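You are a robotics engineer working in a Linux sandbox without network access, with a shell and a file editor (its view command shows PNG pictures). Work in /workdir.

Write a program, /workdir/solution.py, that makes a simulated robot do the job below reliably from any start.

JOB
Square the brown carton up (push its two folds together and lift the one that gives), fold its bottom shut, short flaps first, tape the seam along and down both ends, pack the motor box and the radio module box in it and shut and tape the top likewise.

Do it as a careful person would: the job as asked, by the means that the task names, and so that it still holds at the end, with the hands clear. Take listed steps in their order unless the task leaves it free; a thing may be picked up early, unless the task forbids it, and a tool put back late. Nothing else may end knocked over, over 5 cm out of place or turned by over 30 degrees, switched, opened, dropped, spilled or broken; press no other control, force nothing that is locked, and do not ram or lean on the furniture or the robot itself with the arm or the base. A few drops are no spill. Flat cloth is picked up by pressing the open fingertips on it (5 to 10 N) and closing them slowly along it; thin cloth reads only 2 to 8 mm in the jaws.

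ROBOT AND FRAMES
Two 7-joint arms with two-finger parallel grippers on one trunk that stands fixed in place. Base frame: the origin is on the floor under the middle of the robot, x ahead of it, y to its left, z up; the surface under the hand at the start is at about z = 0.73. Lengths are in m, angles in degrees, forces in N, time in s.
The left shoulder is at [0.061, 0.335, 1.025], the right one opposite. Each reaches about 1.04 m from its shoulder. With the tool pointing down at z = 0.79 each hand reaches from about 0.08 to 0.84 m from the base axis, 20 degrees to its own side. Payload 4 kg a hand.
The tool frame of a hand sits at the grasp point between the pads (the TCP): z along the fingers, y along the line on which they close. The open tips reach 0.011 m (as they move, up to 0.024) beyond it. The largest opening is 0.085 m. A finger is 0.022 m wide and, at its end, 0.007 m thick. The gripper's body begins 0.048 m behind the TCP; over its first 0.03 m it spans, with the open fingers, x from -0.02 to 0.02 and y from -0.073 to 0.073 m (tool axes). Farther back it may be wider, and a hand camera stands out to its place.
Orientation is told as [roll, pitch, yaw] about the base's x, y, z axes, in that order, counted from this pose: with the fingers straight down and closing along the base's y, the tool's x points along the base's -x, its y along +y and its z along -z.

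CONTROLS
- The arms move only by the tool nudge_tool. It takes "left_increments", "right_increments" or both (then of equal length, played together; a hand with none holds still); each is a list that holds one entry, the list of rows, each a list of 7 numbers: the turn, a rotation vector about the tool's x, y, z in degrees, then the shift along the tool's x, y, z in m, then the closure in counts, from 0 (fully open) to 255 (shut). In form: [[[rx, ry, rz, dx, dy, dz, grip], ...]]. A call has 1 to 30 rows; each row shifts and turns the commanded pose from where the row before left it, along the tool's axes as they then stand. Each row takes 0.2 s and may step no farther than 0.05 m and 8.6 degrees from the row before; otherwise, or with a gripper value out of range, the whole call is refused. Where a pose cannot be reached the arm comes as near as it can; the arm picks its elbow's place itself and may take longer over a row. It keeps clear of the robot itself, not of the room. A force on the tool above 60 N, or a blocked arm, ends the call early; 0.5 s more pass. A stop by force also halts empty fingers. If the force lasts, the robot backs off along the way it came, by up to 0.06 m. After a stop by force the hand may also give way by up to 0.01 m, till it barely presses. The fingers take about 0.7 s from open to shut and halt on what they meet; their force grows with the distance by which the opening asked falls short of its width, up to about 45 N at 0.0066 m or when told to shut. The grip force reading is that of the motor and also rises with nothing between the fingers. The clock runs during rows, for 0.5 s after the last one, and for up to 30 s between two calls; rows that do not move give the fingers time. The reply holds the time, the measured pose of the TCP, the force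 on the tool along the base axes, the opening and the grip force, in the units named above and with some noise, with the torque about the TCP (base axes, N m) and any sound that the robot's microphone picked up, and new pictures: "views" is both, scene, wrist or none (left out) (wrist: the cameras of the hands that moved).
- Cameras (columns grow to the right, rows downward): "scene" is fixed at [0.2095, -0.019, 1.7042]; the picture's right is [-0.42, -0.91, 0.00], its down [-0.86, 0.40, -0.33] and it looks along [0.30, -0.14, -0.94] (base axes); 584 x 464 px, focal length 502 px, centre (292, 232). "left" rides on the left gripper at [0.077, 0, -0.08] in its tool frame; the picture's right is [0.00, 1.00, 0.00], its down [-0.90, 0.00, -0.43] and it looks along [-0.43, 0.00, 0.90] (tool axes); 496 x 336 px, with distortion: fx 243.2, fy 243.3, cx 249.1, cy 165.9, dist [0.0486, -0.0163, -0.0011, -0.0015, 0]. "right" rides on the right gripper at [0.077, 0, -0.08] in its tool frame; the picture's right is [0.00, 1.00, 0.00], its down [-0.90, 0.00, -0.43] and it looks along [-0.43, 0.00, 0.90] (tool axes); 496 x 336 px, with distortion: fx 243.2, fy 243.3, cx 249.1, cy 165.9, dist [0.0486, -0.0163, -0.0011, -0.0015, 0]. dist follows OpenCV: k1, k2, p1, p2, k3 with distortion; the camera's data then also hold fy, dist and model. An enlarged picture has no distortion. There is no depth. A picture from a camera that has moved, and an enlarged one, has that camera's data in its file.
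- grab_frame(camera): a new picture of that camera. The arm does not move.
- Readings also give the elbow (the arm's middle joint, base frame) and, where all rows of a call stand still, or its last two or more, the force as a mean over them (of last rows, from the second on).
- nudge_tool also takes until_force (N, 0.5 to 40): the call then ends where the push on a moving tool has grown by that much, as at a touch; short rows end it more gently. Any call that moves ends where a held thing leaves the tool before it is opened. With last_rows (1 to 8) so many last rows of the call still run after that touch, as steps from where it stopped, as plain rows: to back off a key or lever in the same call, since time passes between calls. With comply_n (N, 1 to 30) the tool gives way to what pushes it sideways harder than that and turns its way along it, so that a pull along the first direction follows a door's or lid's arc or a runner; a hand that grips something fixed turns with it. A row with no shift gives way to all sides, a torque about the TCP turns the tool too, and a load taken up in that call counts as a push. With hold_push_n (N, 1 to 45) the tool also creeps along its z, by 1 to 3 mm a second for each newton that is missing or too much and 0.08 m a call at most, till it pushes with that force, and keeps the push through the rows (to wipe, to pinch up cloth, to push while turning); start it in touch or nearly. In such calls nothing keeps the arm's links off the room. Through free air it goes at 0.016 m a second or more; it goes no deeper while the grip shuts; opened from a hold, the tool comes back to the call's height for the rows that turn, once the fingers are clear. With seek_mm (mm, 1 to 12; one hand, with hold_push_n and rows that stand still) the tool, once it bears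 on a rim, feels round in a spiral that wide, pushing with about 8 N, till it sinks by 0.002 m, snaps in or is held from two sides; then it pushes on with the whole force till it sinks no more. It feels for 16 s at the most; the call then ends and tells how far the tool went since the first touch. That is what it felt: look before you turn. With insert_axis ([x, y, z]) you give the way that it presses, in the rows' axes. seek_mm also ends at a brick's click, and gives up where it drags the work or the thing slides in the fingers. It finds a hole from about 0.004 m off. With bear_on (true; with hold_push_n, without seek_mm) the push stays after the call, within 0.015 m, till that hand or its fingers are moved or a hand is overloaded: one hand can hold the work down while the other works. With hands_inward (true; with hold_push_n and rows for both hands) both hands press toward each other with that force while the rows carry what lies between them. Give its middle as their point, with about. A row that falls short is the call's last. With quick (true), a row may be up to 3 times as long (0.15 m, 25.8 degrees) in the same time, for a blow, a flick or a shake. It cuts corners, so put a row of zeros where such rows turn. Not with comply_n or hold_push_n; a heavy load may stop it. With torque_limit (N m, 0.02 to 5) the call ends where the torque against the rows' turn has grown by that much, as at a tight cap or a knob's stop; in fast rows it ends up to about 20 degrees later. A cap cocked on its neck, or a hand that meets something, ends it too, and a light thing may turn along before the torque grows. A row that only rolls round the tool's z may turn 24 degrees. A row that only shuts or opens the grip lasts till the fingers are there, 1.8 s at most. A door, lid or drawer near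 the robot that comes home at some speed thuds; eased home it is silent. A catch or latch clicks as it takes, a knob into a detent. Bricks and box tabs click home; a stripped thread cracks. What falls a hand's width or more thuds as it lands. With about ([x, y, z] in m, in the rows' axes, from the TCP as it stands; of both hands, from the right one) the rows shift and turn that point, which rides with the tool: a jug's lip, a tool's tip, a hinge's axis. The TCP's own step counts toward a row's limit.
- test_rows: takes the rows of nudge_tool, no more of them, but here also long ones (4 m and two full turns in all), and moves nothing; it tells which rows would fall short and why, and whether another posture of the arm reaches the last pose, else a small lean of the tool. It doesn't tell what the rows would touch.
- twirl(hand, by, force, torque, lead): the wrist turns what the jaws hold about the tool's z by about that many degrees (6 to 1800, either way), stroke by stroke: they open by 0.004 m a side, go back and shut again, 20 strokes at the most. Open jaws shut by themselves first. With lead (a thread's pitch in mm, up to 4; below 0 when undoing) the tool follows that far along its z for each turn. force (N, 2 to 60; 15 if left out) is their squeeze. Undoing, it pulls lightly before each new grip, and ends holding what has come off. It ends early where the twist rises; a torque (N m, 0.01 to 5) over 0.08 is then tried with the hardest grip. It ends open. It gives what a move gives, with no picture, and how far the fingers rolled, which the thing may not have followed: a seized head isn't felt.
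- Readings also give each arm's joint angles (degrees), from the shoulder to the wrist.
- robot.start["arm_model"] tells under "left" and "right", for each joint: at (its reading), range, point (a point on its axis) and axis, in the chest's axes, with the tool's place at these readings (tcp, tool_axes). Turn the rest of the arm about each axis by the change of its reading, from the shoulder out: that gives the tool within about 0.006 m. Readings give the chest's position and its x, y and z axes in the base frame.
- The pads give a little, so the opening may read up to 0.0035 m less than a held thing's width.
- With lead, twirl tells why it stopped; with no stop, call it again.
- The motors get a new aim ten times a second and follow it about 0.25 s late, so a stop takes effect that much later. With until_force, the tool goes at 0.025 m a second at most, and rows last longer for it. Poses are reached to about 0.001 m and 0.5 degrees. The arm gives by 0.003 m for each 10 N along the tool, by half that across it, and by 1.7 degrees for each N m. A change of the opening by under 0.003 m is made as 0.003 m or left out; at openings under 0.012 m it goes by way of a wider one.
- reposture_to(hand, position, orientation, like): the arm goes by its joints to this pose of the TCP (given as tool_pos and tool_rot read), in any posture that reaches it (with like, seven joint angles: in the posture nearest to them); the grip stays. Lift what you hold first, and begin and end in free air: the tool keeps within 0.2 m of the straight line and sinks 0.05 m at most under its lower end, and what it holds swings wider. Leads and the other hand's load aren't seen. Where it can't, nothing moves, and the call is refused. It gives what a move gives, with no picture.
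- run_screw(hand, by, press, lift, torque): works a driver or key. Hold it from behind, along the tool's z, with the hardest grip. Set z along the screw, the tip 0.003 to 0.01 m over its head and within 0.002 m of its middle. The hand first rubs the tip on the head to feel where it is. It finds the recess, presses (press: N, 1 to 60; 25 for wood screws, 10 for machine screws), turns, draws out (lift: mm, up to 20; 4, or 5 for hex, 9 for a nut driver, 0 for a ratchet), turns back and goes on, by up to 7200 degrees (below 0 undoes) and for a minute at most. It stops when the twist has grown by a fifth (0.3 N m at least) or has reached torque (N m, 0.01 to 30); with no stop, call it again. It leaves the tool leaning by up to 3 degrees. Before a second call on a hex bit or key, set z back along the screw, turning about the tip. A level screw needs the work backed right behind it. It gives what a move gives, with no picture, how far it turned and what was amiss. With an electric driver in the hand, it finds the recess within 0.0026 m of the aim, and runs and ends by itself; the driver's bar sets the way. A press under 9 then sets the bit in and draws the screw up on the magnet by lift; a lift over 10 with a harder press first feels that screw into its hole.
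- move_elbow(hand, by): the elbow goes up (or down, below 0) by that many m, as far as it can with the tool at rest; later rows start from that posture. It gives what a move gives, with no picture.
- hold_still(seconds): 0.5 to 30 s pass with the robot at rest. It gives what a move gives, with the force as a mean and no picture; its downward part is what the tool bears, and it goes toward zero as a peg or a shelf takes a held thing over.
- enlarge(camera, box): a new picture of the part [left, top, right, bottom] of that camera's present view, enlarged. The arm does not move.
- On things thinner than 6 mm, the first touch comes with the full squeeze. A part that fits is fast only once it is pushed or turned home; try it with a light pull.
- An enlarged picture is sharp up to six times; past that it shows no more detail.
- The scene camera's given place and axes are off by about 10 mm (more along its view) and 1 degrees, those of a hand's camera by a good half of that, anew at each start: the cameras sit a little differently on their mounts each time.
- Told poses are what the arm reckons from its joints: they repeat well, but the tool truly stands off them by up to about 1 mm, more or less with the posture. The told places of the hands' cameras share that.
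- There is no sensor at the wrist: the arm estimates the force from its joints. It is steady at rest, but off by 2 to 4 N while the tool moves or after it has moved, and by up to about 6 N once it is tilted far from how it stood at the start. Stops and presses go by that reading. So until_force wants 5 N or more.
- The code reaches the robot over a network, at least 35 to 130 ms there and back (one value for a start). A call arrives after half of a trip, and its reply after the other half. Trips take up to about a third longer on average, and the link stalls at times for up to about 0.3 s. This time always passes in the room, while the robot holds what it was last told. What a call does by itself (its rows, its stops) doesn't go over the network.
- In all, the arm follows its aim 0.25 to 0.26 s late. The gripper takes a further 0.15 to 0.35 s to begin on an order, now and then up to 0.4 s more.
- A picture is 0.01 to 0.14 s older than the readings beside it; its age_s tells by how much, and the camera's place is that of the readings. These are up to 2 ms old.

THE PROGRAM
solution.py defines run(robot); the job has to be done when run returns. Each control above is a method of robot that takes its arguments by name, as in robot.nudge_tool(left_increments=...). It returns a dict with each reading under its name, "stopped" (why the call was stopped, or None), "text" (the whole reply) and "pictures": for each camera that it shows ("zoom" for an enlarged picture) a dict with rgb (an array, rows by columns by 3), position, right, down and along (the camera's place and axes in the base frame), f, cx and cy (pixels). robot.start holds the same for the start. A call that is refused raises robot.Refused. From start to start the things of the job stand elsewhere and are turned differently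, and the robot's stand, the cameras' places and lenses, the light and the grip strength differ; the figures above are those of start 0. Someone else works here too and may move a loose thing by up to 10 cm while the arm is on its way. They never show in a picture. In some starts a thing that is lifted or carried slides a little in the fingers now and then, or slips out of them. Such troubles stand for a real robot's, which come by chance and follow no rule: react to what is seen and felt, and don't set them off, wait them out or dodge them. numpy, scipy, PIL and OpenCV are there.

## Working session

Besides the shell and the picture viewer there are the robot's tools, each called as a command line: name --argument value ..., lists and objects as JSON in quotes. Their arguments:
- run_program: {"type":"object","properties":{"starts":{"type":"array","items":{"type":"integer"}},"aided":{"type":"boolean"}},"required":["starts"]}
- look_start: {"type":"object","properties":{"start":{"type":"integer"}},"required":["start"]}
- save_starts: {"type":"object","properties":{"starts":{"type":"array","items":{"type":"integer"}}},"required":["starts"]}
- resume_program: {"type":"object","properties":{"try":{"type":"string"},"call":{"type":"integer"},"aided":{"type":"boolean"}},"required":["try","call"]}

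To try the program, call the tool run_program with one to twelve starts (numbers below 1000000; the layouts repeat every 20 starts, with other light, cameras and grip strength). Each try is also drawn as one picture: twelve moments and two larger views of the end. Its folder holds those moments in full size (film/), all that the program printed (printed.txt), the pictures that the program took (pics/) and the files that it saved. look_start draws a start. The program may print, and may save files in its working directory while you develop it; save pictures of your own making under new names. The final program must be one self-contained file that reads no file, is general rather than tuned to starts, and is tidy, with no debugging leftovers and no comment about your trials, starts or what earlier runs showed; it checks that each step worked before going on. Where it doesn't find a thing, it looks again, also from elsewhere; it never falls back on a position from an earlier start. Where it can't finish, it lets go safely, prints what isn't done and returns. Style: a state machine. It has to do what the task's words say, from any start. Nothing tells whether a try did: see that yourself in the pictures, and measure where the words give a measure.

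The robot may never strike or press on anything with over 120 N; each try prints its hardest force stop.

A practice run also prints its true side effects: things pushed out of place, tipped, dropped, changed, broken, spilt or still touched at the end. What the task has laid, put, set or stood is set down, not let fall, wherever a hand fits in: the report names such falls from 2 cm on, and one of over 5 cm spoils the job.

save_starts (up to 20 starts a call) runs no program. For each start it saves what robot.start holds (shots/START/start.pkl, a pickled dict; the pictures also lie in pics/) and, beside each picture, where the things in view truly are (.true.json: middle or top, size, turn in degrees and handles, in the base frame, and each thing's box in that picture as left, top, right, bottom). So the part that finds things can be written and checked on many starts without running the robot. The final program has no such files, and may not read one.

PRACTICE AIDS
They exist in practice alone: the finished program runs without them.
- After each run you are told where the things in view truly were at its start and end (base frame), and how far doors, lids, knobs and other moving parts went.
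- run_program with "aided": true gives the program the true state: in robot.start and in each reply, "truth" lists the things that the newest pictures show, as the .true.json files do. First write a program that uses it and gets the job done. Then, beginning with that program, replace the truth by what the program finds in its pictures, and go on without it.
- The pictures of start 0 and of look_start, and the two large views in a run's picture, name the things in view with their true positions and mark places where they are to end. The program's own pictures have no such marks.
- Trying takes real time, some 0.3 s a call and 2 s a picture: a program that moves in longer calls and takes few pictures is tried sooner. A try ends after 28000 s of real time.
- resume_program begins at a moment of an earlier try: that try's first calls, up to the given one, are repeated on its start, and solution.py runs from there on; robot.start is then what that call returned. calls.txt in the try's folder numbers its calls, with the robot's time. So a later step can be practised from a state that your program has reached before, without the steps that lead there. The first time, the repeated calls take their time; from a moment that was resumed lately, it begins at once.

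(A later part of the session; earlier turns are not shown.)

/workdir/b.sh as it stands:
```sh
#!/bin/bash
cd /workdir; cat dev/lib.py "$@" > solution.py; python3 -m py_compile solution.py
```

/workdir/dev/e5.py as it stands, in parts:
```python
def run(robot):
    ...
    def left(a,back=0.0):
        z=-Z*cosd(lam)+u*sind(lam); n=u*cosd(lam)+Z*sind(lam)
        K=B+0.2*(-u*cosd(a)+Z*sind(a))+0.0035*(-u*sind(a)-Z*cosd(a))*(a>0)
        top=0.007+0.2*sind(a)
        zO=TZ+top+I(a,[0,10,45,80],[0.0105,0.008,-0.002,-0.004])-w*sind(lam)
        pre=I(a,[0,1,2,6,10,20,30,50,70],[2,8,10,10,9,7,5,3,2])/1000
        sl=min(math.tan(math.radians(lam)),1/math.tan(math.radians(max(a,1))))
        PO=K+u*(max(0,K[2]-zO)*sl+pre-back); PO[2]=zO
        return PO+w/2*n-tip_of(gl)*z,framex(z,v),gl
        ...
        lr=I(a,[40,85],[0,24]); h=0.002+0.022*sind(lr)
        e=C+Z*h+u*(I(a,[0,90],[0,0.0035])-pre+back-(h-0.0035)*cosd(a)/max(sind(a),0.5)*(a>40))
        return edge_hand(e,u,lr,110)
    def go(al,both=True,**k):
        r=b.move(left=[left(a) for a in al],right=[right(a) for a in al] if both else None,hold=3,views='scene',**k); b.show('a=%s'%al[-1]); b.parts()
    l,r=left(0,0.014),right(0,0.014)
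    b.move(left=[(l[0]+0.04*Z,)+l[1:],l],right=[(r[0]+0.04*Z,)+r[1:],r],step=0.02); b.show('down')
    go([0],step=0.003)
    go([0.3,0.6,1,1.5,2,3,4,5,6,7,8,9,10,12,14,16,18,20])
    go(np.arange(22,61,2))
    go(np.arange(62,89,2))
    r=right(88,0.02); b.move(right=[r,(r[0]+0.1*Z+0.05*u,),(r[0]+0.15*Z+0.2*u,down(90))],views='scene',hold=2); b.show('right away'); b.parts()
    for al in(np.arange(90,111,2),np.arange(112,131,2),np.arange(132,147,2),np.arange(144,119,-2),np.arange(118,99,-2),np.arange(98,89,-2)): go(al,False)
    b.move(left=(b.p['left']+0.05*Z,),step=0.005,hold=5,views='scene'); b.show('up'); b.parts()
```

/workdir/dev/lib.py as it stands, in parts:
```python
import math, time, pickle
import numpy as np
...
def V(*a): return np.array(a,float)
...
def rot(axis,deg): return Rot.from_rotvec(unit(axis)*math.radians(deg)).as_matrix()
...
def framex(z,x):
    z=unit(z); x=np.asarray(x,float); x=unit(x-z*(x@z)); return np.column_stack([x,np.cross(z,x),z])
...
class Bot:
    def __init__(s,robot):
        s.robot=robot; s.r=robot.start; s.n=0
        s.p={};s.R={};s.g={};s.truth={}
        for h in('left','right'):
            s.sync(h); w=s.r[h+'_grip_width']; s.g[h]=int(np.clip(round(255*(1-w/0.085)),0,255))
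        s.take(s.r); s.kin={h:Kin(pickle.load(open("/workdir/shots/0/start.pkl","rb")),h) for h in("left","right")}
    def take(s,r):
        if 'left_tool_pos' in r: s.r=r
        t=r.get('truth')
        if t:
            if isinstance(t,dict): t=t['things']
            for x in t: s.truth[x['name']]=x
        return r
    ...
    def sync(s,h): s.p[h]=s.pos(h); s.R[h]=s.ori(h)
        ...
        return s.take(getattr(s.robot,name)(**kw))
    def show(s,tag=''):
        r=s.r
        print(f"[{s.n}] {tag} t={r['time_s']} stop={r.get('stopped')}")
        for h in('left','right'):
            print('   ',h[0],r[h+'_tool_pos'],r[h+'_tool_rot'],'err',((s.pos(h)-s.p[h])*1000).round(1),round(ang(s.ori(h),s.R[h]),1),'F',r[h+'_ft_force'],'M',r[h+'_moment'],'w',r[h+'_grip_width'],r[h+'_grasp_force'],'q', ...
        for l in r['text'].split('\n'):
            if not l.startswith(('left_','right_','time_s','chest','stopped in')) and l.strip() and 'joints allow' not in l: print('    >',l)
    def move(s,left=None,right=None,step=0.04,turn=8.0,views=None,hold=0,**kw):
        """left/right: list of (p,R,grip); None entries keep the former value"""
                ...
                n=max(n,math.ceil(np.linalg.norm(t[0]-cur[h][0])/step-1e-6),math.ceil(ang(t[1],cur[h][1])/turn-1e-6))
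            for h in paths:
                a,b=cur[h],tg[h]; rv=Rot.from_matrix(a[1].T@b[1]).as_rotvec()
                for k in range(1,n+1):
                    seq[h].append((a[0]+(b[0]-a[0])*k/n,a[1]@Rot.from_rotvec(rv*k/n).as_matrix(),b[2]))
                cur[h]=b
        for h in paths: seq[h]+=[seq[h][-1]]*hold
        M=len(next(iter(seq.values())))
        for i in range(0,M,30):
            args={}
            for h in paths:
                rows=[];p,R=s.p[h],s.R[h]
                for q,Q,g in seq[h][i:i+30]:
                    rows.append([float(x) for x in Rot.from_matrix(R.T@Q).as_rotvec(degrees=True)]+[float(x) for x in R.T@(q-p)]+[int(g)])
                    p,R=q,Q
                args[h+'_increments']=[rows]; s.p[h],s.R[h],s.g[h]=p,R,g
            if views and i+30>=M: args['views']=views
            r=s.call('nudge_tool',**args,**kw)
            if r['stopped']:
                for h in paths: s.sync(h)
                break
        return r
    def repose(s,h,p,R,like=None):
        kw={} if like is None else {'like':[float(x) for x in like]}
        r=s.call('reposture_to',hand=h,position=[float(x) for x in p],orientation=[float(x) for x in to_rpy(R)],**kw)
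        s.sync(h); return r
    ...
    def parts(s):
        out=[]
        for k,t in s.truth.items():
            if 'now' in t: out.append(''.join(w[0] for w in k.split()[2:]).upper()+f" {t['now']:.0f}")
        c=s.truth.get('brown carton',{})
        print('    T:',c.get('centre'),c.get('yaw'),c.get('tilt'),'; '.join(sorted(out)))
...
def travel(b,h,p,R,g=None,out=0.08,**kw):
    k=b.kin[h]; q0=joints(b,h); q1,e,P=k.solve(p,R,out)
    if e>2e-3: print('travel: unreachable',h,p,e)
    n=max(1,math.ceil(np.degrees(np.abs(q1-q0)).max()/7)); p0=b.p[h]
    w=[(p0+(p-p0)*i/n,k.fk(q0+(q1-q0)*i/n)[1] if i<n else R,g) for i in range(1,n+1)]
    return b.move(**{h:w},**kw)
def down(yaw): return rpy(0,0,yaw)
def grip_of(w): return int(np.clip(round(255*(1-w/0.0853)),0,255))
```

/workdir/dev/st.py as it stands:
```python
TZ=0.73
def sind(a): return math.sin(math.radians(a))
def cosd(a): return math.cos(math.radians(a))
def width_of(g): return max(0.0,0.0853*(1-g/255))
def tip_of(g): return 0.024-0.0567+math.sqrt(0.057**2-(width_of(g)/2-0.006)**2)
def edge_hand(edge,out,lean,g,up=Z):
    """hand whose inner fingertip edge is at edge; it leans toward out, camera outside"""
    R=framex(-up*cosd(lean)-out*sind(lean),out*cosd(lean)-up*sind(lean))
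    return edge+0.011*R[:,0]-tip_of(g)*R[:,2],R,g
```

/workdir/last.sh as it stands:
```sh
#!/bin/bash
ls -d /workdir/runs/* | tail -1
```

```bash
cd /workdir; head -42 runs/016_start0/printed.txt | cut -c1-200
```

```text
[1] down t=42.2 stop=None
    l [0.4633, 0.067, 0.7624] [19.9, -0.2, 178.8] err [0.5 0.1 0.6] 0.3 F [-1.2, 3.0, 1.1] M [-0.33, -0.32, 0.1] w 0.0399 0.1 q [12, 44, -13, 108, -25, 23, 2]
    r [0.4562, -0.2972, 0.7527] [0.1, 0.0, 89.1] err [-0.2 -0.2 -0.6] 0.1 F [0.2, -0.3, 0.5] M [0.02, -0.12, 0.17] w 0.0488 0.1 q [4, 39, 0, 116, 0, 24, -96]
[2] a=0 t=44.4 stop=None
    l [0.4628, 0.0538, 0.7622] [19.7, -0.2, 178.9] err [0.3 0.9 0.4] 0.4 F [0.0, 4.7, 0.2] M [-0.16, -0.13, 0.04] w 0.0403 1.0 q [14, 44, -12, 107, -25, 23, 1]
    r [0.4565, -0.2846, 0.7529] [0.0, 0.1, 89.1] err [-0.2 -1.6 -0.4] 0.1 F [-0.8, -2.7, -1.0] M [-0.06, -0.24, 0.2] w 0.0488 0.7 q [6, 39, 0, 115, 0, 24, -97]
    T: [0.461, -0.034, 0.732] -91.0 0 BBF 0; BTF 0; BW 178; FBF 0; FTF 0; LBF 0; LTF 0; LW 2
[3] a=20 t=49.3 stop=None
    l [0.4639, 0.0447, 0.8249] [18.7, -0.3, 179.2] err [1.7 8.3 0. ] 1.3 F [-0.8, 17.0, 1.8] M [0.15, -0.13, -0.23] w 0.0416 7.7 q [18, 37, -8, 104, -22, 33, -5]
    r [0.4557, -0.2864, 0.7512] [0.1, 0.6, 88.8] err [-1.  -7.7 -2.1] 0.6 F [-0.1, -14.1, -3.2] M [-0.34, 0.04, 0.35] w 0.0488 0.3 q [7, 39, 0, 115, 0, 24, -97]
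    T: [0.462, -0.038, 0.776] -91.0 11 BBF 0; BTF 0; BW 178; FBF 0; FTF 0; LBF 0; LTF 0; LW 2
[4] a=60 t=53.3 stop=stopped in row 18 (left hand): the force on the tool passed its limit at 60 N (the readings are from after the stop); the commanded pose is now the measured one
    l [0.4634, -0.0179, 0.9111] [18.4, 0.0, 178.8] err [0. 0. 0.] 0.0 F [-1.5, 2.9, 0.5] M [0.01, -0.16, -0.03] w 0.0403 0.0 q [28, 31, -4, 93, -18, 47, -19]
    r [0.4563, -0.2925, 0.7525] [-0.3, -5.3, 88.7] err [0. 0. 0.] 0.0 F [0.3, -1.4, -0.7] M [0.01, 0.18, 0.13] w 0.0488 0.1 q [-3, 40, -6, 116, -2, 23, -90]
    > stops so far: 1, the hardest at 60 N
    T: [0.463, -0.07, 0.808] -91.0 48 BBF 0; BTF -0; BW 129; FBF -0; FTF 0; LBF 0; LTF -0; LW 51; RBF 0; RW 51
[5] a=88 t=57.4 stop=None
    l [0.4611, -0.1384, 0.9537] [20.7, 0.3, 179.2] err [ 1.9 -1.3  6.5] 0.8 F [0.7, 3.3, 8.6] M [-0.18, 0.01, 0.16] w 0.0413 3.4 q [40, 36, -3, 76, -16, 54, -33]
    r [0.457, -0.2937, 0.7551] [0.0, -24.0, 88.8] err [ 0.5  0.1 -0.8] 0.2 F [-0.4, -3.2, -1.5] M [-0.03, -0.24, -0.02] w 0.0488 0.1 q [-31, 47, -26, 114, -9, 26, -70]
    > stops so far: 1, the hardest at 60 N
    T: [0.462, -0.134, 0.833] -86.0 90 BBF 0; BTF -0; BW 84; FBF -0; FTF 0; LBF 0; LTF -0; LW 96; RBF 0; RW 96
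[6] right away t=60.0 stop=None
    l [0.4604, -0.1386, 0.9513] [20.6, 0.3, 179.2] err [ 1.2 -1.5  4.1] 0.7 F [1.8, 3.6, 6.0] M [-0.21, 0.12, -0.02] w 0.0413 1.7 q [40, 36, -3, 76, -16, 54, -33]
    r [0.453, -0.5135, 0.9047] [0.3, -0.2, 89.9] err [ 0.4  0.3 -1.2] 0.4 F [0.2, 0.5, 0.4] M [-0.03, -0.01, 0.09] w 0.0488 0.0 q [-37, 27, -17, 100, 9, 54, -73]
    > stops so far: 1, the hardest at 60 N
    T: [0.461, -0.136, 0.833] -87.0 90 BBF 0; BTF -0; BW 90; FBF -0; FTF 0; LBF 0; LTF -0; LW 90; RBF 0; RW 90
[7] a=110 t=63.5 stop=None
    l [0.4585, -0.2082, 0.9392] [20.7, 0.2, 179.1] err [ 0.5 -1.6  3.9] 0.7 F [1.5, 1.3, 5.2] M [-0.25, 0.12, -0.06] w 0.0413 1.0 q [46, 43, -1, 65, -15, 56, -39]
    r [0.453, -0.5136, 0.9049] [0.3, -0.2, 89.9] err [ 0.4  0.2 -1. ] 0.4 F [0.2, 0.5, 0.4] M [-0.02, 0.01, 0.09] w 0.0488 0.1 q [-37, 27, -17, 100, 9, 54, -73]
    > stops so far: 1, the hardest at 60 N
    T: [0.46, -0.172, 0.828] 89.0 110 BBF 0; BTF -0; BW 70; FBF -0; FTF 0; LBF 0; LTF -0; LW 110; RBF 0; RW 110
[8] a=130 t=65.7 stop=stopped in row 9 (left hand): the held thing left the tool; the commanded pose is now the measured one
    l [0.4569, -0.2523, 0.9088] [20.4, 0.0, 179.1] err [0. 0. 0.] 0.0 F [-0.5, 1.3, 2.8] M [0.0, 0.0, 0.09] w 0.0409 0.1 q [49, 49, -1, 58, -14, 57, -42]
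    r [0.453, -0.5136, 0.9049] [0.3, -0.2, 89.9] err [ 0.4  0.2 -1. ] 0.4 F [0.3, 0.6, 0.4] M [-0.04, 0.02, 0.09] w 0.0488 0.1 q [-37, 27, -17, 100, 9, 54, -73]
    > stops so far: 1, the hardest at 60 N
    T: [0.459, -0.187, 0.813] 89.0 129 BBF 0; BTF -0; BW 51; FBF -0; FTF 0; LBF 0; LTF -0; LW 129; RBF 0; RW 110
[9] a=146 t=68.5 stop=None
    l [0.4574, -0.2859, 0.861] [20.0, 0.0, 179.0] err [ 0.8 -0.3  1.8] 0.0 F [1.2, 2.0, 2.5] M [-0.14, 0.16, -0.17] w 0.0399 0.1 q [51, 56, 0, 52, -14, 55, -44]
    r [0.453, -0.5136, 0.9049] [0.3, -0.2, 89.9] err [ 0.4  0.2 -1. ] 0.4 F [0.3, 0.8, 0.3] M [-0.08, -0.02, 0.09] w 0.0488 0.1 q [-37, 27, -17, 100, 9, 54, -73]
    > stops so far: 1, the hardest at 60 N
    T: [0.461, -0.184, 0.834] 88.0 180 BBF 0; BTF 0; BW 45; FBF -0; FTF 0; LBF 0; LTF 0; LW 135; RBF 0; RW 110
[10] a=120 t=72.4 stop=None
```

View /workdir/runs/016_start0/film.png

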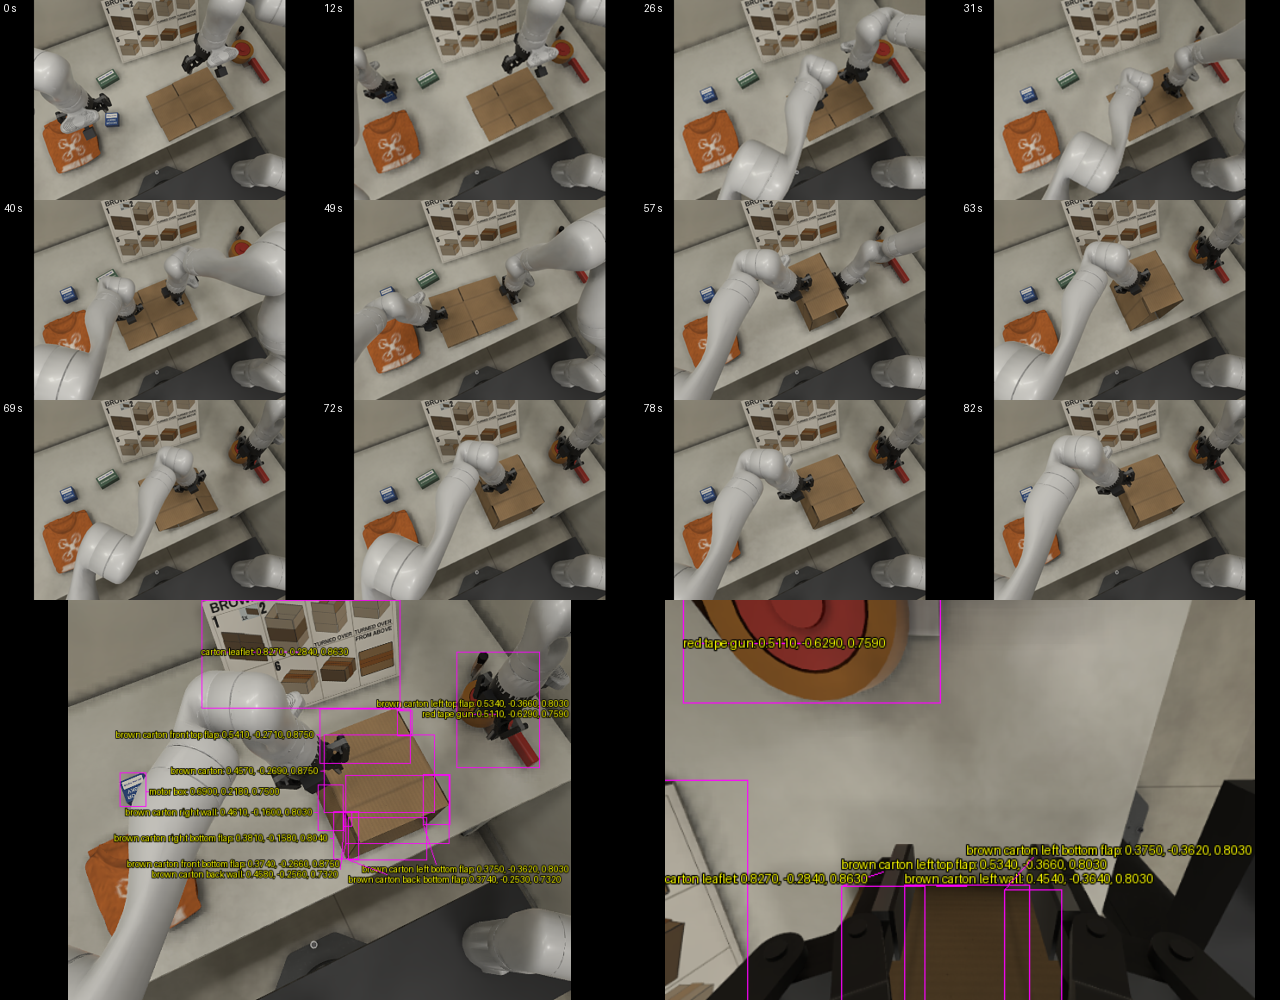

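```bash
cd /workdir; python3 - <<'E'
import re
s=open('dev/lib.py').read()
s=s.replace("""        for i in range(0,M,30):
            args={}""","""        i=0
        while i<M:
            args={}""")
s=s.replace("""            if r['stopped']:
                for h in paths: s.sync(h)
                break
        return r""","""            if r['stopped']:
                for h in paths: s.sync(h)
                m=re.search(r'row (\\d+)',r['stopped'])
                if 'held thing left' in r['stopped'] and m: print('    (went on:',r['stopped'][:70],')'); i+=int(m.group(1)); continue
                break
            i+=30
        return r""")
s=s.replace("import math, time, pickle","import math, time, pickle, re")
s=s.replace("""            if not l.startswith(('left_','right_','time_s','chest','stopped in'))""","""            if not l.startswith(('left_','right_','time_s','chest','stopped in','stops so far'))""")
s=s.replace("""    def show(s,tag=''):""","""    def show(s,tag='',hands=('left','right')):""").replace("""        for h in('left','right'):
            print('   ',h[0]""","""        for h in hands:
            print('   ',h[0]""")
s=s.replace("""        if t:
            if isinstance(t,dict): t=t['things']""","""        if t:
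            s.old=s.truth; s.truth=dict(s.truth); s.fresh=set()
            if isinstance(t,dict): t=t['things']
            s.fresh={x['name'] for x in t}""").replace("if 'now' in t: out.append","if 'now' in t and k in s.fresh: out.append")
open('dev/lib.py','w').write(s)
s=open('dev/e5.py').read()
s=s.replace("[2,8,10,10,9,7,5,3,2]","[2,14,20,20,14,8,5,3,2]").replace("[0,10,45,80],[0.0105,0.008,-0.002,-0.004]","[0,10,45,80,110],[0.0105,0.008,-0.002,-0.004,-0.002]")
s=s.replace("go([0.3,0.6,1,1.5,2,3,4,5,6,7,8,9,10,12,14,16,18,20])","go([0.3,0.6,1,1.5,2,3,4,5,6]); go([7,8,9,10,12,14,16,18,20])")
s=s.replace("np.arange(132,147,2),np.arange(144,119,-2)","np.arange(131,140,1),np.arange(138,119,-2)")
s=s.replace("b.show('a=%s'%al[-1])","b.show('a=%s'%al[-1],('left','right') if both else ('left',))")
open('dev/e5.py','w').write(s)
E
./b.sh dev/st.py dev/e5.py
```

```text
(no output)
```

resume_program --try "015_start0" --call 12 --aided true

```text
start 0: the program ran to its end; ended at 85 s after 14 calls; force stops 0; side effects: none; picture: runs/017_start0/film.png
truly, at the start (base frame, m): brown carton middle [0.425, -0.204, 0.732], turned -88.0 degrees; motor box middle [0.496, 0.079, 0.75], turned 68.0 degrees; brown carton inside top [0.383, -0.205, 0.803], turned -88.0 degrees; radio module box middle [0.693, 0.027, 0.746], turned 99.0 degrees; brown carton back wall middle [0.429, -0.344, 0.741], turned to 178.0 degrees (shut 90.0, open 0.0); brown carton back top flap middle [0.513, -0.342, 0.741], turned to 0.0 degrees (shut 90.0, open 0.0); brown carton front top flap middle [0.509, -0.202, 0.732], turned to 0.0 degrees (shut 90.0, open 0.0); brown carton back bottom flap middle [0.345, -0.346, 0.741], turned to 0.0 degrees (shut 90.0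, open 0.0); brown carton left wall middle [0.424, -0.174, 0.738], turned to 2.0 degrees (shut 90.0, open 0.0); brown carton left top flap middle [0.504, -0.172, 0.738], turned to 0.0 degrees (shut 90.0, open 0.0); folded orange t-shirt middle [0.49, 0.268, 0.761], turned -89.0 degrees; brown carton front bottom flap middle [0.341, -0.206, 0.732], turned to 0.0 degrees (shut 90.0, open 0.0); brown carton left bottom flap middle [0.345, -0.176, 0.738], turned to 0.0 degrees (shut 90.0, open 0.0); carton leaflet middle [0.827, -0.284, 0.863], turned -94.0 degrees; red tape gun middle [0.511, -0.629, 0.759], turned 0.0 degrees
truly, at the end (base frame, m): brown carton middle [0.458, -0.107, 0.833], turned -90.0 degrees; motor box middle [0.69, 0.218, 0.75], turned 90.0 degrees; brown carton left wall middle [0.458, -0.174, 0.935], turned to 87.5 degrees (shut 90.0, open 0.0); brown carton left top flap middle [0.538, -0.175, 0.935], turned to 0.0 degrees (shut 90.0, open 0.0); brown carton left bottom flap middle [0.378, -0.174, 0.935], turned to 0.0 degrees (shut 90.0, open 0.0); brown carton front top flap middle [0.542, -0.107, 0.833], turned to 0.1 degrees (shut 90.0, open 0.0); brown carton front bottom flap middle [0.375, -0.107, 0.833], turned to 0.1 degrees (shut 90.0, open 0.0); brown carton back wall middle [0.458, -0.25, 0.834], turned to 92.5 degrees (shut 90.0, open 0.0); red tape gun middle [0.511, -0.629, 0.759], turned 0.0 degrees; brown carton back top flap middle [0.542, -0.251, 0.834], turned to 0.0 degrees (shut 90.0, open 0.0); brown carton back bottom flap middle [0.374, -0.25, 0.834], turned to 0.0 degrees (shut 90.0, open 0.0); brown carton right wall middle [0.458, -0.183, 0.732], turned to 87.5 degrees (shut 90.0, open 0.0); brown carton right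 bottom flap middle [0.378, -0.183, 0.732], turned to 0.1 degrees (shut 90.0, open 0.0); carton leaflet middle [0.827, -0.284, 0.863], turned -94.0 degrees
truly, parts that move: brown carton back wall turns from 90 (shut) to 0 (open) degrees: 178 at the start, 45 to 178 on the way, 92.5 at the end; brown carton back top flap turns from 90 (shut) to 0 (open) degrees: 0 at the start, 0 to 0 on the way, 0 at the end; brown carton front top flap turns from 90 (shut) to 0 (open) degrees: 0 at the start, 0 to 0.1 on the way, 0.1 at the end; brown carton back bottom flap turns from 90 (shut) to 0 (open) degrees: 0 at the start, 0 to 0 on the way, 0 at the end; brown carton left wall turns from 90 (shut) to 0 (open) degrees: 2 at the start, 2 to 135 on the way, 87.5 at the end; brown carton left top flap turns from 90 (shut) to 0 (open) degrees: 0 at the start, 0 to 0 on the way, 0 at the end; brown carton front bottom flap turns from 90 (shut) to 0 (open) degrees: 0 at the start, 0 to 0.1 on the way, 0.1 at the end; brown carton left bottom flap turns from 90 (shut) to 0 (open) degrees: 0 at the start, 0 to 0 on the way, 0 at the end
0.5, 0.2] M [-0.07, -0.1, 0.04] w 0.0488 0.0 q [-37, 27, -17, 100, 10, 53, -74]
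    T: [0.46, -0.135, 0.834] -26.0 90 BBF 0; BTF 0; BW 90; FBF 0; FTF 0; LBF 0; LTF 0; LW 90; RBF 0; RTF 0; RW 90
[8] a=110 t=66.0 stop=None
    l [0.458, -0.2085, 0.9393] [19.9, 0.3, 179.2] err [ 0.  -1.2  2. ] 0.4 F [0.8, 1.6, 2.0] M [-0.04, 0.06, 0.03] w 0.0413 0.0 q [46, 43, -1, 64, -14, 57, -40]
    T: [0.459, -0.171, 0.828] 88.0 111 BBF 0; BTF 0; BW 69; FBF 0; FTF 0; LBF 0; LTF 0; LW 111; RBF 0; RTF 0; RW 111
[9] a=130 t=69.2 stop=None
    l [0.4566, -0.2636, 0.906] [20.1, 0.3, 179.2] err [-0.4 -2.8  3.5] 0.4 F [1.3, -0.4, 2.9] M [-0.16, -0.01, -0.13] w 0.0413 0.0 q [50, 51, 0, 55, -14, 58, -43]
    T: [0.458, -0.198, 0.812] 89.0 129 BBF 0; BTF 0; BW 51; FBF 0; FTF 0; LBF 0; LTF 0; LW 129; RBF 0; RTF 0; RW 129
[10] a=139 t=72.8 stop=None
    l [0.4571, -0.2819, 0.8894] [20.9, 0.4, 179.2] err [ 0.4 -3.3  8.9] 1.0 F [1.1, 0.0, 10.5] M [-0.29, 0.17, -0.08] w 0.0422 1.0 q [51, 53, 0, 53, -14, 56, -44]
    T: [0.458, -0.203, 0.811] 90.0 140 BBF 0; BTF 0; BW 45; FBF 0; FTF 0; LBF 0; LTF 0; LW 135; RBF 0; RTF 0; RW 135
[11] a=120 t=76.0 stop=None
    l [0.4575, -0.2371, 0.923] [20.1, 0.1, 179.2] err [ 0.  -1.1  0.5] 0.2 F [-0.2, 1.2, 1.2] M [-0.25, -0.13, 0.04] w 0.0403 0.1 q [48, 47, -1, 60, -14, 57, -42]
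    T: [0.458, -0.17, 0.816] 90.0 125 BBF 0; BTF 0; BW 55; FBF 0; FTF 0; LBF 0; LTF 0; LW 125; RBF 0; RTF 0; RW 125
[12] a=100 t=79.3 stop=None
    l [0.4583, -0.1766, 0.9466] [20.0, 0.1, 179.1] err [-0.2 -0.6  1. ] 0.1 F [0.8, -0.3, 2.4] M [0.09, 0.0, -0.14] w 0.0409 0.1 q [43, 40, -2, 70, -15, 56, -37]
    T: [0.458, -0.141, 0.829] 90.0 107 BBF 0; BTF 0; BW 73; FBF 0; FTF 0; LBF 0; LTF 0; LW 107; RBF 0; RTF 0; RW 107
[13] a=90 t=81.6 stop=None
    l [0.4585, -0.1445, 0.9493] [20.0, 0.1, 179.1] err [-0.6 -0.9  1.3] 0.1 F [-0.7, 0.8, 1.7] M [-0.19, -0.3, 0.08] w 0.0413 0.0 q [41, 37, -1, 75, -17, 54, -33]
    T: [0.458, -0.126, 0.833] 90.0 99 BBF 0; BTF 0; BW 81; FBF 0; FTF 0; LBF 0; LTF 0; LW 99; RBF 0; RTF 0; RW 99
[14] up t=85.2 stop=None
    l [0.4588, -0.1442, 0.998] [20.0, 0.1, 179.2] err [-0.3 -0.6 -0. ] 0.2 F [-0.6, 0.5, -1.1] M [-0.08, -0.04, -0.1] w 0.0396 0.1 q [42, 34, 0, 70, -16, 62, -35]
    r [0.4526, -0.5142, 0.9051] [0.0, -0.1, 90.0] err [-0.  -0.4 -0.8] 0.1 F [-0.9, 0.4, 0.2] M [-0.05, -0.07, 0.03] w 0.0488 0.1 q [-37, 27, -17, 100, 10, 53, -74]
    T: [0.458, -0.107, 0.833] -90.0 88 BBF 0; BTF 0; BW 92; FBF 0; FTF 0; LBF 0; LTF 0; LW 88; RBF 0; RTF 0; RW 88
```

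```bash
cd /workdir; head -24 $(./last.sh)/printed.txt | cut -c1-200
```

```text
[1] down t=42.2 stop=None
    l [0.4634, 0.0668, 0.7624] [19.8, -0.1, 179.0] err [ 0.6 -0.1  0.6] 0.2 F [-1.3, 2.7, 0.3] M [-0.29, -0.37, 0.14] w 0.0399 0.1 q [12, 44, -12, 108, -25, 23, 2]
    r [0.4561, -0.2974, 0.7526] [0.1, 0.0, 89.0] err [-0.3 -0.4 -0.7] 0.1 F [0.3, -0.2, 0.2] M [0.0, -0.13, 0.16] w 0.0488 0.1 q [4, 39, 0, 116, 0, 24, -96]
[2] a=0 t=44.5 stop=None
    l [0.4626, 0.0538, 0.7621] [19.5, -0.1, 179.0] err [0.1 0.9 0.3] 0.5 F [-0.4, 5.6, 0.2] M [-0.13, -0.06, 0.03] w 0.0403 1.3 q [14, 44, -12, 107, -25, 23, 0]
    r [0.4564, -0.2844, 0.7531] [0.0, 0.1, 89.0] err [-0.3 -1.4 -0.2] 0.1 F [-1.0, -2.7, -0.2] M [-0.05, -0.29, 0.13] w 0.0488 0.6 q [6, 39, 0, 115, 0, 24, -97]
    T: [0.461, -0.033, 0.732] -91.0 0 BBF 0; BTF 0; BW 178; FBF 0; FTF 0; LBF 0; LTF 0; LW 2; RBF 0; RTF 0; RW 2
[3] a=6 t=47.5 stop=None
    l [0.465, 0.0524, 0.7788] [17.4, -0.3, 179.6] err [ 2.8 18.2 -2.4] 2.7 F [0.2, 29.4, 1.4] M [0.83, 0.08, -0.32] w 0.0436 15.3 q [18, 42, -8, 105, -23, 27, -3]
    r [0.4553, -0.2815, 0.7514] [0.2, 1.4, 88.4] err [ -1.7 -16.3  -1.9] 1.5 F [-0.4, -28.4, -1.3] M [-0.44, -0.11, 0.39] w 0.0488 0.4 q [9, 40, 1, 115, 0, 24, -99]
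    T: [0.463, -0.031, 0.74] -92.0 5 BBF 0; BTF 0; BW 174; FBF 0; FTF 0; LBF 0; LTF 0; LW 6; RBF 0; RTF 0; RW 6
[4] a=20 t=50.5 stop=None
    l [0.4637, 0.0429, 0.8255] [18.8, -0.1, 179.3] err [1.5 7.5 0.6] 1.2 F [0.1, 13.4, 1.0] M [0.19, 0.08, -0.26] w 0.0416 6.4 q [19, 36, -8, 104, -23, 33, -5]
    r [0.4556, -0.2844, 0.7518] [0.1, 0.5, 88.7] err [-1.1 -6.7 -1.5] 0.6 F [-1.0, -12.1, -2.6] M [-0.25, -0.16, 0.12] w 0.0488 0.5 q [7, 39, 0, 115, 0, 24, -98]
    T: [0.462, -0.037, 0.763] -91.0 18 BBF 0; BTF 0; BW 160; FBF 0; FTF 0; LBF 0; LTF 0; LW 20; RBF 0; RTF 0; RW 20
[5] a=60 t=55.8 stop=None
    l [0.4626, -0.0441, 0.9308] [19.0, 0.1, 179.2] err [1.9 4.6 9.1] 1.0 F [-1.4, 13.0, 15.5] M [0.3, 0.19, -0.09] w 0.0413 4.9 q [31, 31, -3, 89, -18, 49, -23]
    r [0.4559, -0.2924, 0.7544] [0.1, -10.3, 88.7] err [-0.7 -5.3 -0.6] 0.5 F [-0.9, -9.6, -1.1] M [-0.17, -0.08, -0.08] w 0.0488 0.1 q [-11, 41, -12, 116, -5, 23, -84]
    T: [0.462, -0.082, 0.817] -92.0 58 BBF 0; BTF 0; BW 118; FBF 0; FTF 0; LBF 0; LTF 0; LW 62; RBF 0; RTF 0; RW 62
[6] a=88 t=59.9 stop=None
    l [0.4602, -0.1383, 0.9542] [20.2, 0.4, 179.2] err [ 1.  -1.2  6.5] 0.5 F [0.2, 1.5, 6.8] M [-0.01, 0.16, -0.12] w 0.0413 2.0 q [40, 36, -2, 76, -16, 54, -33]
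    r [0.4562, -0.2941, 0.7551] [0.1, -23.7, 88.9] err [-0.3 -0.3 -0.8] 0.3 F [-0.1, -1.8, -1.3] M [0.1, -0.13, -0.29] w 0.0488 0.1 q [-31, 47, -27, 114, -7, 26, -72]
    T: [0.46, -0.134, 0.833] -83.0 90 BBF 0; BTF 0; BW 84; FBF 0; FTF 0; LBF 0; LTF 0; LW 96; RBF 0; RTF 0; RW 96
[7] right away t=62.5 stop=None
```

```bash
cd /workdir; cat > dev/e6.py <<'E'
def pinch(c,gap,a,g=0,n=Y):
    """both hands on the long walls; a = turn about n"""
    x=rot(n,a)@np.cross(n,Z)
    return dict(left=(c+n*(gap+tip_of(g)),framex(-n,x),g),right=(c-n*(gap+tip_of(g)),framex(n,x),g))
def path(ps): return {h:[p[h] for p in ps] for h in ps[0]}
def run(robot):
    b=Bot(robot); b.g={'left':grip_of(0.04),'right':110}
    c=V(0.458,-0.1785,0.833); hw=0.0735
    P=pinch(c,hw+0.04,-30)
    b.move(left=(b.p['left']+0.15*Y,))
    travel(b,'left',*P['left']); b.show()
    b.move(right=(b.p['right']+0.05*Z,))
    travel(b,'right',*P['right'],views='scene'); b.show(); b.parts()
    b.move(**pinch(c,hw+0.006,-30),step=0.015)
    b.move(**pinch(c,hw-0.005,-30),step=0.002,hold=3,views='scene'); b.show('pinch'); b.parts()
    c1=V(0.45,-0.06,0.905)
    b.move(**path([pinch(c+0.05*Z,hw-0.005,-30),pinch(c1,hw-0.005,-30),pinch(c1,hw-0.005,60)]),step=0.015,turn=5,hold=2,views='scene'); b.show('turned'); b.parts()
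    c2=V(0.45,-0.06,0.852)
    b.move(**pinch(c2+0.01*Z,hw-0.005,60),step=0.01)
    b.move(**pinch(c2,hw-0.005,60),step=0.002,hold=3,views='scene'); b.show('down'); b.parts()
    b.move(**pinch(c2,hw+0.006,60),step=0.002)
    b.move(**pinch(c2,hw+0.06,60),step=0.02,views='both'); b.show('off'); b.parts()
E
./b.sh dev/st.py dev/e6.py
```

```text
(no output)
```

resume_program --try "017_start0" --call 26 --aided true

```text
start 0: the program ran to its end; ended at 117 s after 12 calls; force stops 0; side effects: club pile is still touched; picture: runs/018_start0/film.png
truly, at the start (base frame, m): brown carton middle [0.425, -0.204, 0.732], turned -88.0 degrees; motor box middle [0.496, 0.079, 0.75], turned 68.0 degrees; brown carton inside top [0.383, -0.205, 0.803], turned -88.0 degrees; radio module box middle [0.693, 0.027, 0.746], turned 99.0 degrees; brown carton back wall middle [0.429, -0.344, 0.741], turned to 178.0 degrees (shut 90.0, open 0.0); brown carton back top flap middle [0.513, -0.342, 0.741], turned to 0.0 degrees (shut 90.0, open 0.0); brown carton front top flap middle [0.509, -0.202, 0.732], turned to 0.0 degrees (shut 90.0, open 0.0); brown carton back bottom flap middle [0.345, -0.346, 0.741], turned to 0.0 degrees (shut 90.0, open 0.0); brown carton left wall middle [0.424, -0.174, 0.738], turned to 2.0 degrees (shut 90.0, open 0.0); brown carton left top flap middle [0.504, -0.172, 0.738], turned to 0.0 degrees (shut 90.0, open 0.0); folded orange t-shirt middle [0.49, 0.268, 0.761], turned -89.0 degrees; brown carton front bottom flap middle [0.341, -0.206, 0.732], turned to 0.0 degrees (shut 90.0, open 0.0); brown carton left bottom flap middle [0.345, -0.176, 0.738], turned to 0.0 degrees (shut 90.0, open 0.0); carton leaflet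 middle [0.827, -0.284, 0.863], turned -94.0 degrees; red tape gun middle [0.511, -0.629, 0.759], turned 0.0 degrees
truly, at the end (base frame, m): brown carton middle [0.454, 0.012, 0.849], turned -180.0 degrees; motor box middle [0.69, 0.218, 0.75], turned 90.0 degrees; brown carton inside top [0.454, -0.06, 0.891], turned -180.0 degrees; radio module box middle [0.693, 0.027, 0.746], turned 99.0 degrees; brown carton back wall middle [0.452, -0.132, 0.849], turned to 91.1 degrees (shut 90.0, open 0.0); brown carton front bottom flap middle [0.454, 0.012, 0.933], turned to 0.1 degrees (shut 90.0, open 0.0); brown carton back bottom flap middle [0.452, -0.132, 0.933], turned to 0.0 degrees (shut 90.0, open 0.0); brown carton back top flap middle [0.452, -0.132, 0.765], turned to 0.0 degrees (shut 90.0, open 0.0); brown carton front top flap middle [0.454, 0.012, 0.765], turned to 0.1 degrees (shut 90.0, open 0.0); brown carton right wall middle [0.351, -0.06, 0.849], turned to 88.9 degrees (shut 90.0, open 0.0); brown carton left wall middle [0.555, -0.06, 0.849], turned to 88.9 degrees (shut 90.0, open 0.0); brown carton right bottom flap middle [0.351, -0.06, 0.929], turned to 0.1 degrees (shut 90.0, open 0.0); brown carton left bottom flap middle [0.555, -0.06, 0.929], turned to 0.0 degrees (shut 90.0, open 0.0); brown carton right top flap middle [0.351, -0.06, 0.769], turned to 0.1 degrees (shut 90.0, open 0.0); brown carton left top flap middle [0.555, -0.06, 0.769], turned to 0.0 degrees (shut 90.0, open 0.0); folded orange t-shirt middle [0.491, 0.292, 0.761], turned -89.0 degrees
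truly, parts that move: brown carton back wall turns from 90 (shut) to 0 (open) degrees: 178 at the start, 45 to 178 on the way, 91.1 at the end; brown carton back top flap turns from 90 (shut) to 0 (open) degrees: 0 at the start, 0 to 0 on the way, 0 at the end; brown carton front top flap turns from 90 (shut) to 0 (open) degrees: 0 at the start, 0 to 0.1 on the way, 0.1 at the end; brown carton back bottom flap turns from 90 (shut) to 0 (open) degrees: 0 at the start, 0 to 0 on the way, 0 at the end; brown carton left wall turns from 90 (shut) to 0 (open) degrees: 2 at the start, 2 to 135 on the way, 88.9 at the end; brown carton left top flap turns from 90 (shut) to 0 (open) degrees: 0 at the start, 0 to 0 on the way, 0 at the end; brown carton front bottom flap turns from 90 (shut) to 0 (open) degrees: 0 at the start, 0 to 0.1 on the way, 0.1 at the end; brown carton left bottom flap turns from 90 (shut) to 0 (open) degrees: 0 at the start, 0 to 0 on the way, 0 at the end
41, 0.905] [0.1, -0.1, 90.0] err [0. 0. 0.] 0.1 F [-1.4, 0.5, -0.5] M [-0.04, -0.1, 0.13] w 0.0488 0.0 q [-37, 27, -17, 100, 10, 53, -74]
[4]  t=98.7 stop=None
    l [0.4582, -0.054, 0.8335] [90.0, 29.9, 179.5] err [0.2 0.  0.5] 0.5 F [-0.8, 0.7, -0.7] M [0.14, -0.1, -0.15] w 0.0851 0.0 q [-22, 89, -47, 104, -72, 40, 115]
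    r [0.4581, -0.3034, 0.833] [-90.0, 30.3, -180.0] err [ 0.1 -0.4  0. ] 0.3 F [1.0, 0.7, -0.3] M [0.25, -0.36, 0.19] w 0.0851 0.1 q [-70, 100, -65, 88, 0, 69, 56]
    T: [0.458, -0.107, 0.833] -90.0 88 BBF 0; BTF 0; BW 92; FBF 0; FTF 0; LBF 0; LTF 0; LW 88; RBF 0; RTF 0; RW 88
[6] pinch t=102.4 stop=None
    l [0.4599, -0.0945, 0.833] [90.1, 29.9, 179.8] err [1.9 4.5 0. ] 0.3 F [-0.6, 9.3, 0.6] M [0.02, 0.03, -0.24] w 0.0855 1.1 q [-18, 91, -50, 103, -76, 37, 119]
    r [0.4591, -0.2627, 0.8325] [-89.9, 30.1, 179.9] err [ 1.1 -4.7 -0.5] 0.2 F [-0.7, -8.2, 0.4] M [0.15, -0.42, -0.04] w 0.0855 0.7 q [-68, 101, -66, 93, 1, 62, 56]
    T: [0.46, -0.107, 0.833] -91.0 90 BBF 0; BTF 0; BW 90; FBF 0; FTF 0; LBF 0; LTF 0; LW 90; RBF 0; RTF 0; RW 90
[8] turned t=110.3 stop=None
    l [0.4518, 0.0242, 0.9052] [89.5, -60.1, -179.4] err [1.8 4.7 0.2] 0.3 F [0.2, 9.4, -2.4] M [0.0, -0.01, -0.07] w 0.0855 1.9 q [-26, 71, -36, 113, -75, 56, 22]
    r [0.4507, -0.1434, 0.9052] [-89.9, -60.1, 179.9] err [ 0.7 -3.9  0.2] 0.1 F [1.2, -8.5, -0.1] M [0.29, -0.3, 0.21] w 0.0855 1.2 q [-52, 81, -53, 109, -37, 48, -6]
    T: [0.453, 0.012, 0.905] -180.0 90 BBF 0; BTF 0; BW 91; FBF 0; FTF 0; LBF 0; LTF 0; LW 89; RBF 0; RTF 0; RW 89
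[10] down t=114.1 stop=None
    l [0.452, 0.024, 0.8526] [89.5, -60.1, -179.4] err [2.  4.5 0.6] 0.3 F [-0.4, 8.0, -1.1] M [0.03, -0.02, 0.16] w 0.0855 1.9 q [-24, 78, -33, 109, -73, 57, 25]
    r [0.4504, -0.1438, 0.8521] [-89.9, -60.1, 179.9] err [ 0.4 -4.3  0.1] 0.1 F [0.7, -7.8, 0.3] M [0.2, -0.26, 0.15] w 0.0855 1.1 q [-51, 88, -50, 106, -34, 48, -3]
    T: [0.453, 0.012, 0.853] -180.0 90 BBF 0; BTF 0; BW 91; FBF 0; FTF 0; LBF 0; LTF 0; LW 89; RBF 0; RTF 0; RW 89
[12] off t=117.2 stop=None
    l [0.4501, 0.085, 0.8538] [89.4, -60.1, -179.6] err [0.1 0.5 1.8] 0.3 F [-0.7, -0.6, 1.8] M [0.21, -0.1, -0.16] w 0.0851 0.1 q [-30, 76, -28, 109, -65, 62, 21]
    r [0.4495, -0.2047, 0.8529] [-89.9, -60.1, -180.0] err [-0.5 -0.2  0.9] 0.1 F [1.2, -0.5, 0.4] M [0.03, -0.28, 0.04] w 0.0851 0.1 q [-56, 85, -46, 102, -30, 58, -6]
    T: [0.454, 0.012, 0.849] -180.0 90 BBF 0; BTF 0; BW 91; FBF 0; FTF 0; LBF 0; LTF 0; LW 89; RBF 0; RTF 0; RW 89
```

View /workdir/runs/018_start0/film.png

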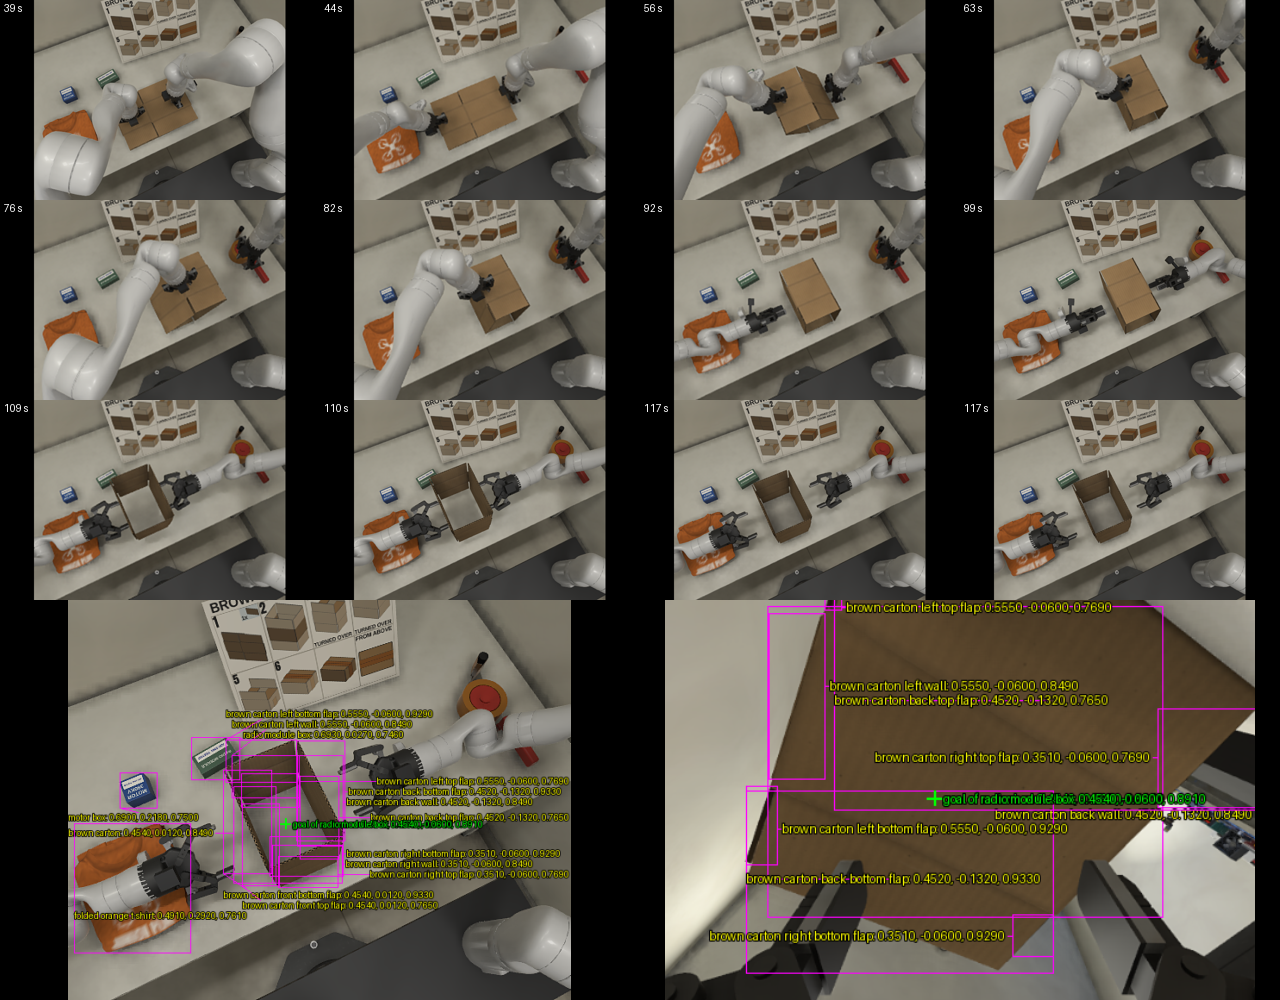

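```bash
cd /workdir; cat > dev/e7.py <<'E'
def pinch(c,gap,a,g=0,n=Y):
    x=rot(n,a)@np.cross(n,Z)
    return dict(left=(c+n*(gap+tip_of(g)),framex(-n,x),g),right=(c-n*(gap+tip_of(g)),framex(n,x),g))
def run(robot):
    b=Bot(robot); b.g={'left':0,'right':0}
    c=V(0.453,-0.06,0.852); hw=0.0735
    b.move(**pinch(c,hw+0.006,60),step=0.002); b.move(**pinch(c+0.03*Z,hw+0.03,30),step=0.02); b.move(**pinch(c+0.16*Z,hw+0.1,0))
    hz=0.897
    def lf(a,r,g):
        d=Z*cosd(a)+Y*sind(a); return V(c[0],c[1]+0.072,hz)+r*d,framex(-d,X),g
    travel(b,'left',*lf(0,0.11,120)); b.move(left=[lf(0,0.06,120),lf(0,0.06,255)],hold=3); b.move(left=[lf(a,0.06,255) for a in(10,20,30)],hold=2,views='scene'); b.show('hold',['left']); b.parts()
    for k,t in b.truth.items():
        if 'flap' in k: print(k,t['centre'],t['pivot'],t['axis'],t.get('handles'))
    R=rot(X,8)@down(180); H=V(0.353,c[1],0.893); r=0.058
    def rf(a):
        d=Z*cosd(a)+X*sind(a); n=-X*cosd(a)+Z*sind(a)
        e=H+r*d+0.0035*n
        return e-0.011*X*np.interp(a,[85,95],[1,0])-0.024*R[:,2],R,255
    p=rf(-15); travel(b,'right',p[0]+0.06*Z,R,255); b.move(right=p)
    for top in(90,110,130,150):
        b.move(right=[rf(a) for a in np.arange(top-80,top+1,5)],hold=3,views='scene'); b.show('fold %d'%top,['right']); b.parts()
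        b.move(right=[rf(a) for a in np.arange(top,-1,-8)],hold=3,views='scene'); b.parts()
E
./b.sh dev/st.py dev/e7.py; tail -5 runs/018_start0/calls.txt | cut -c1-150
```

```text
34 110.3 s nudge_tool
35 111.9 s nudge_tool
36 114.1 s nudge_tool
37 116.0 s nudge_tool
38 117.2 s nudge_tool
```

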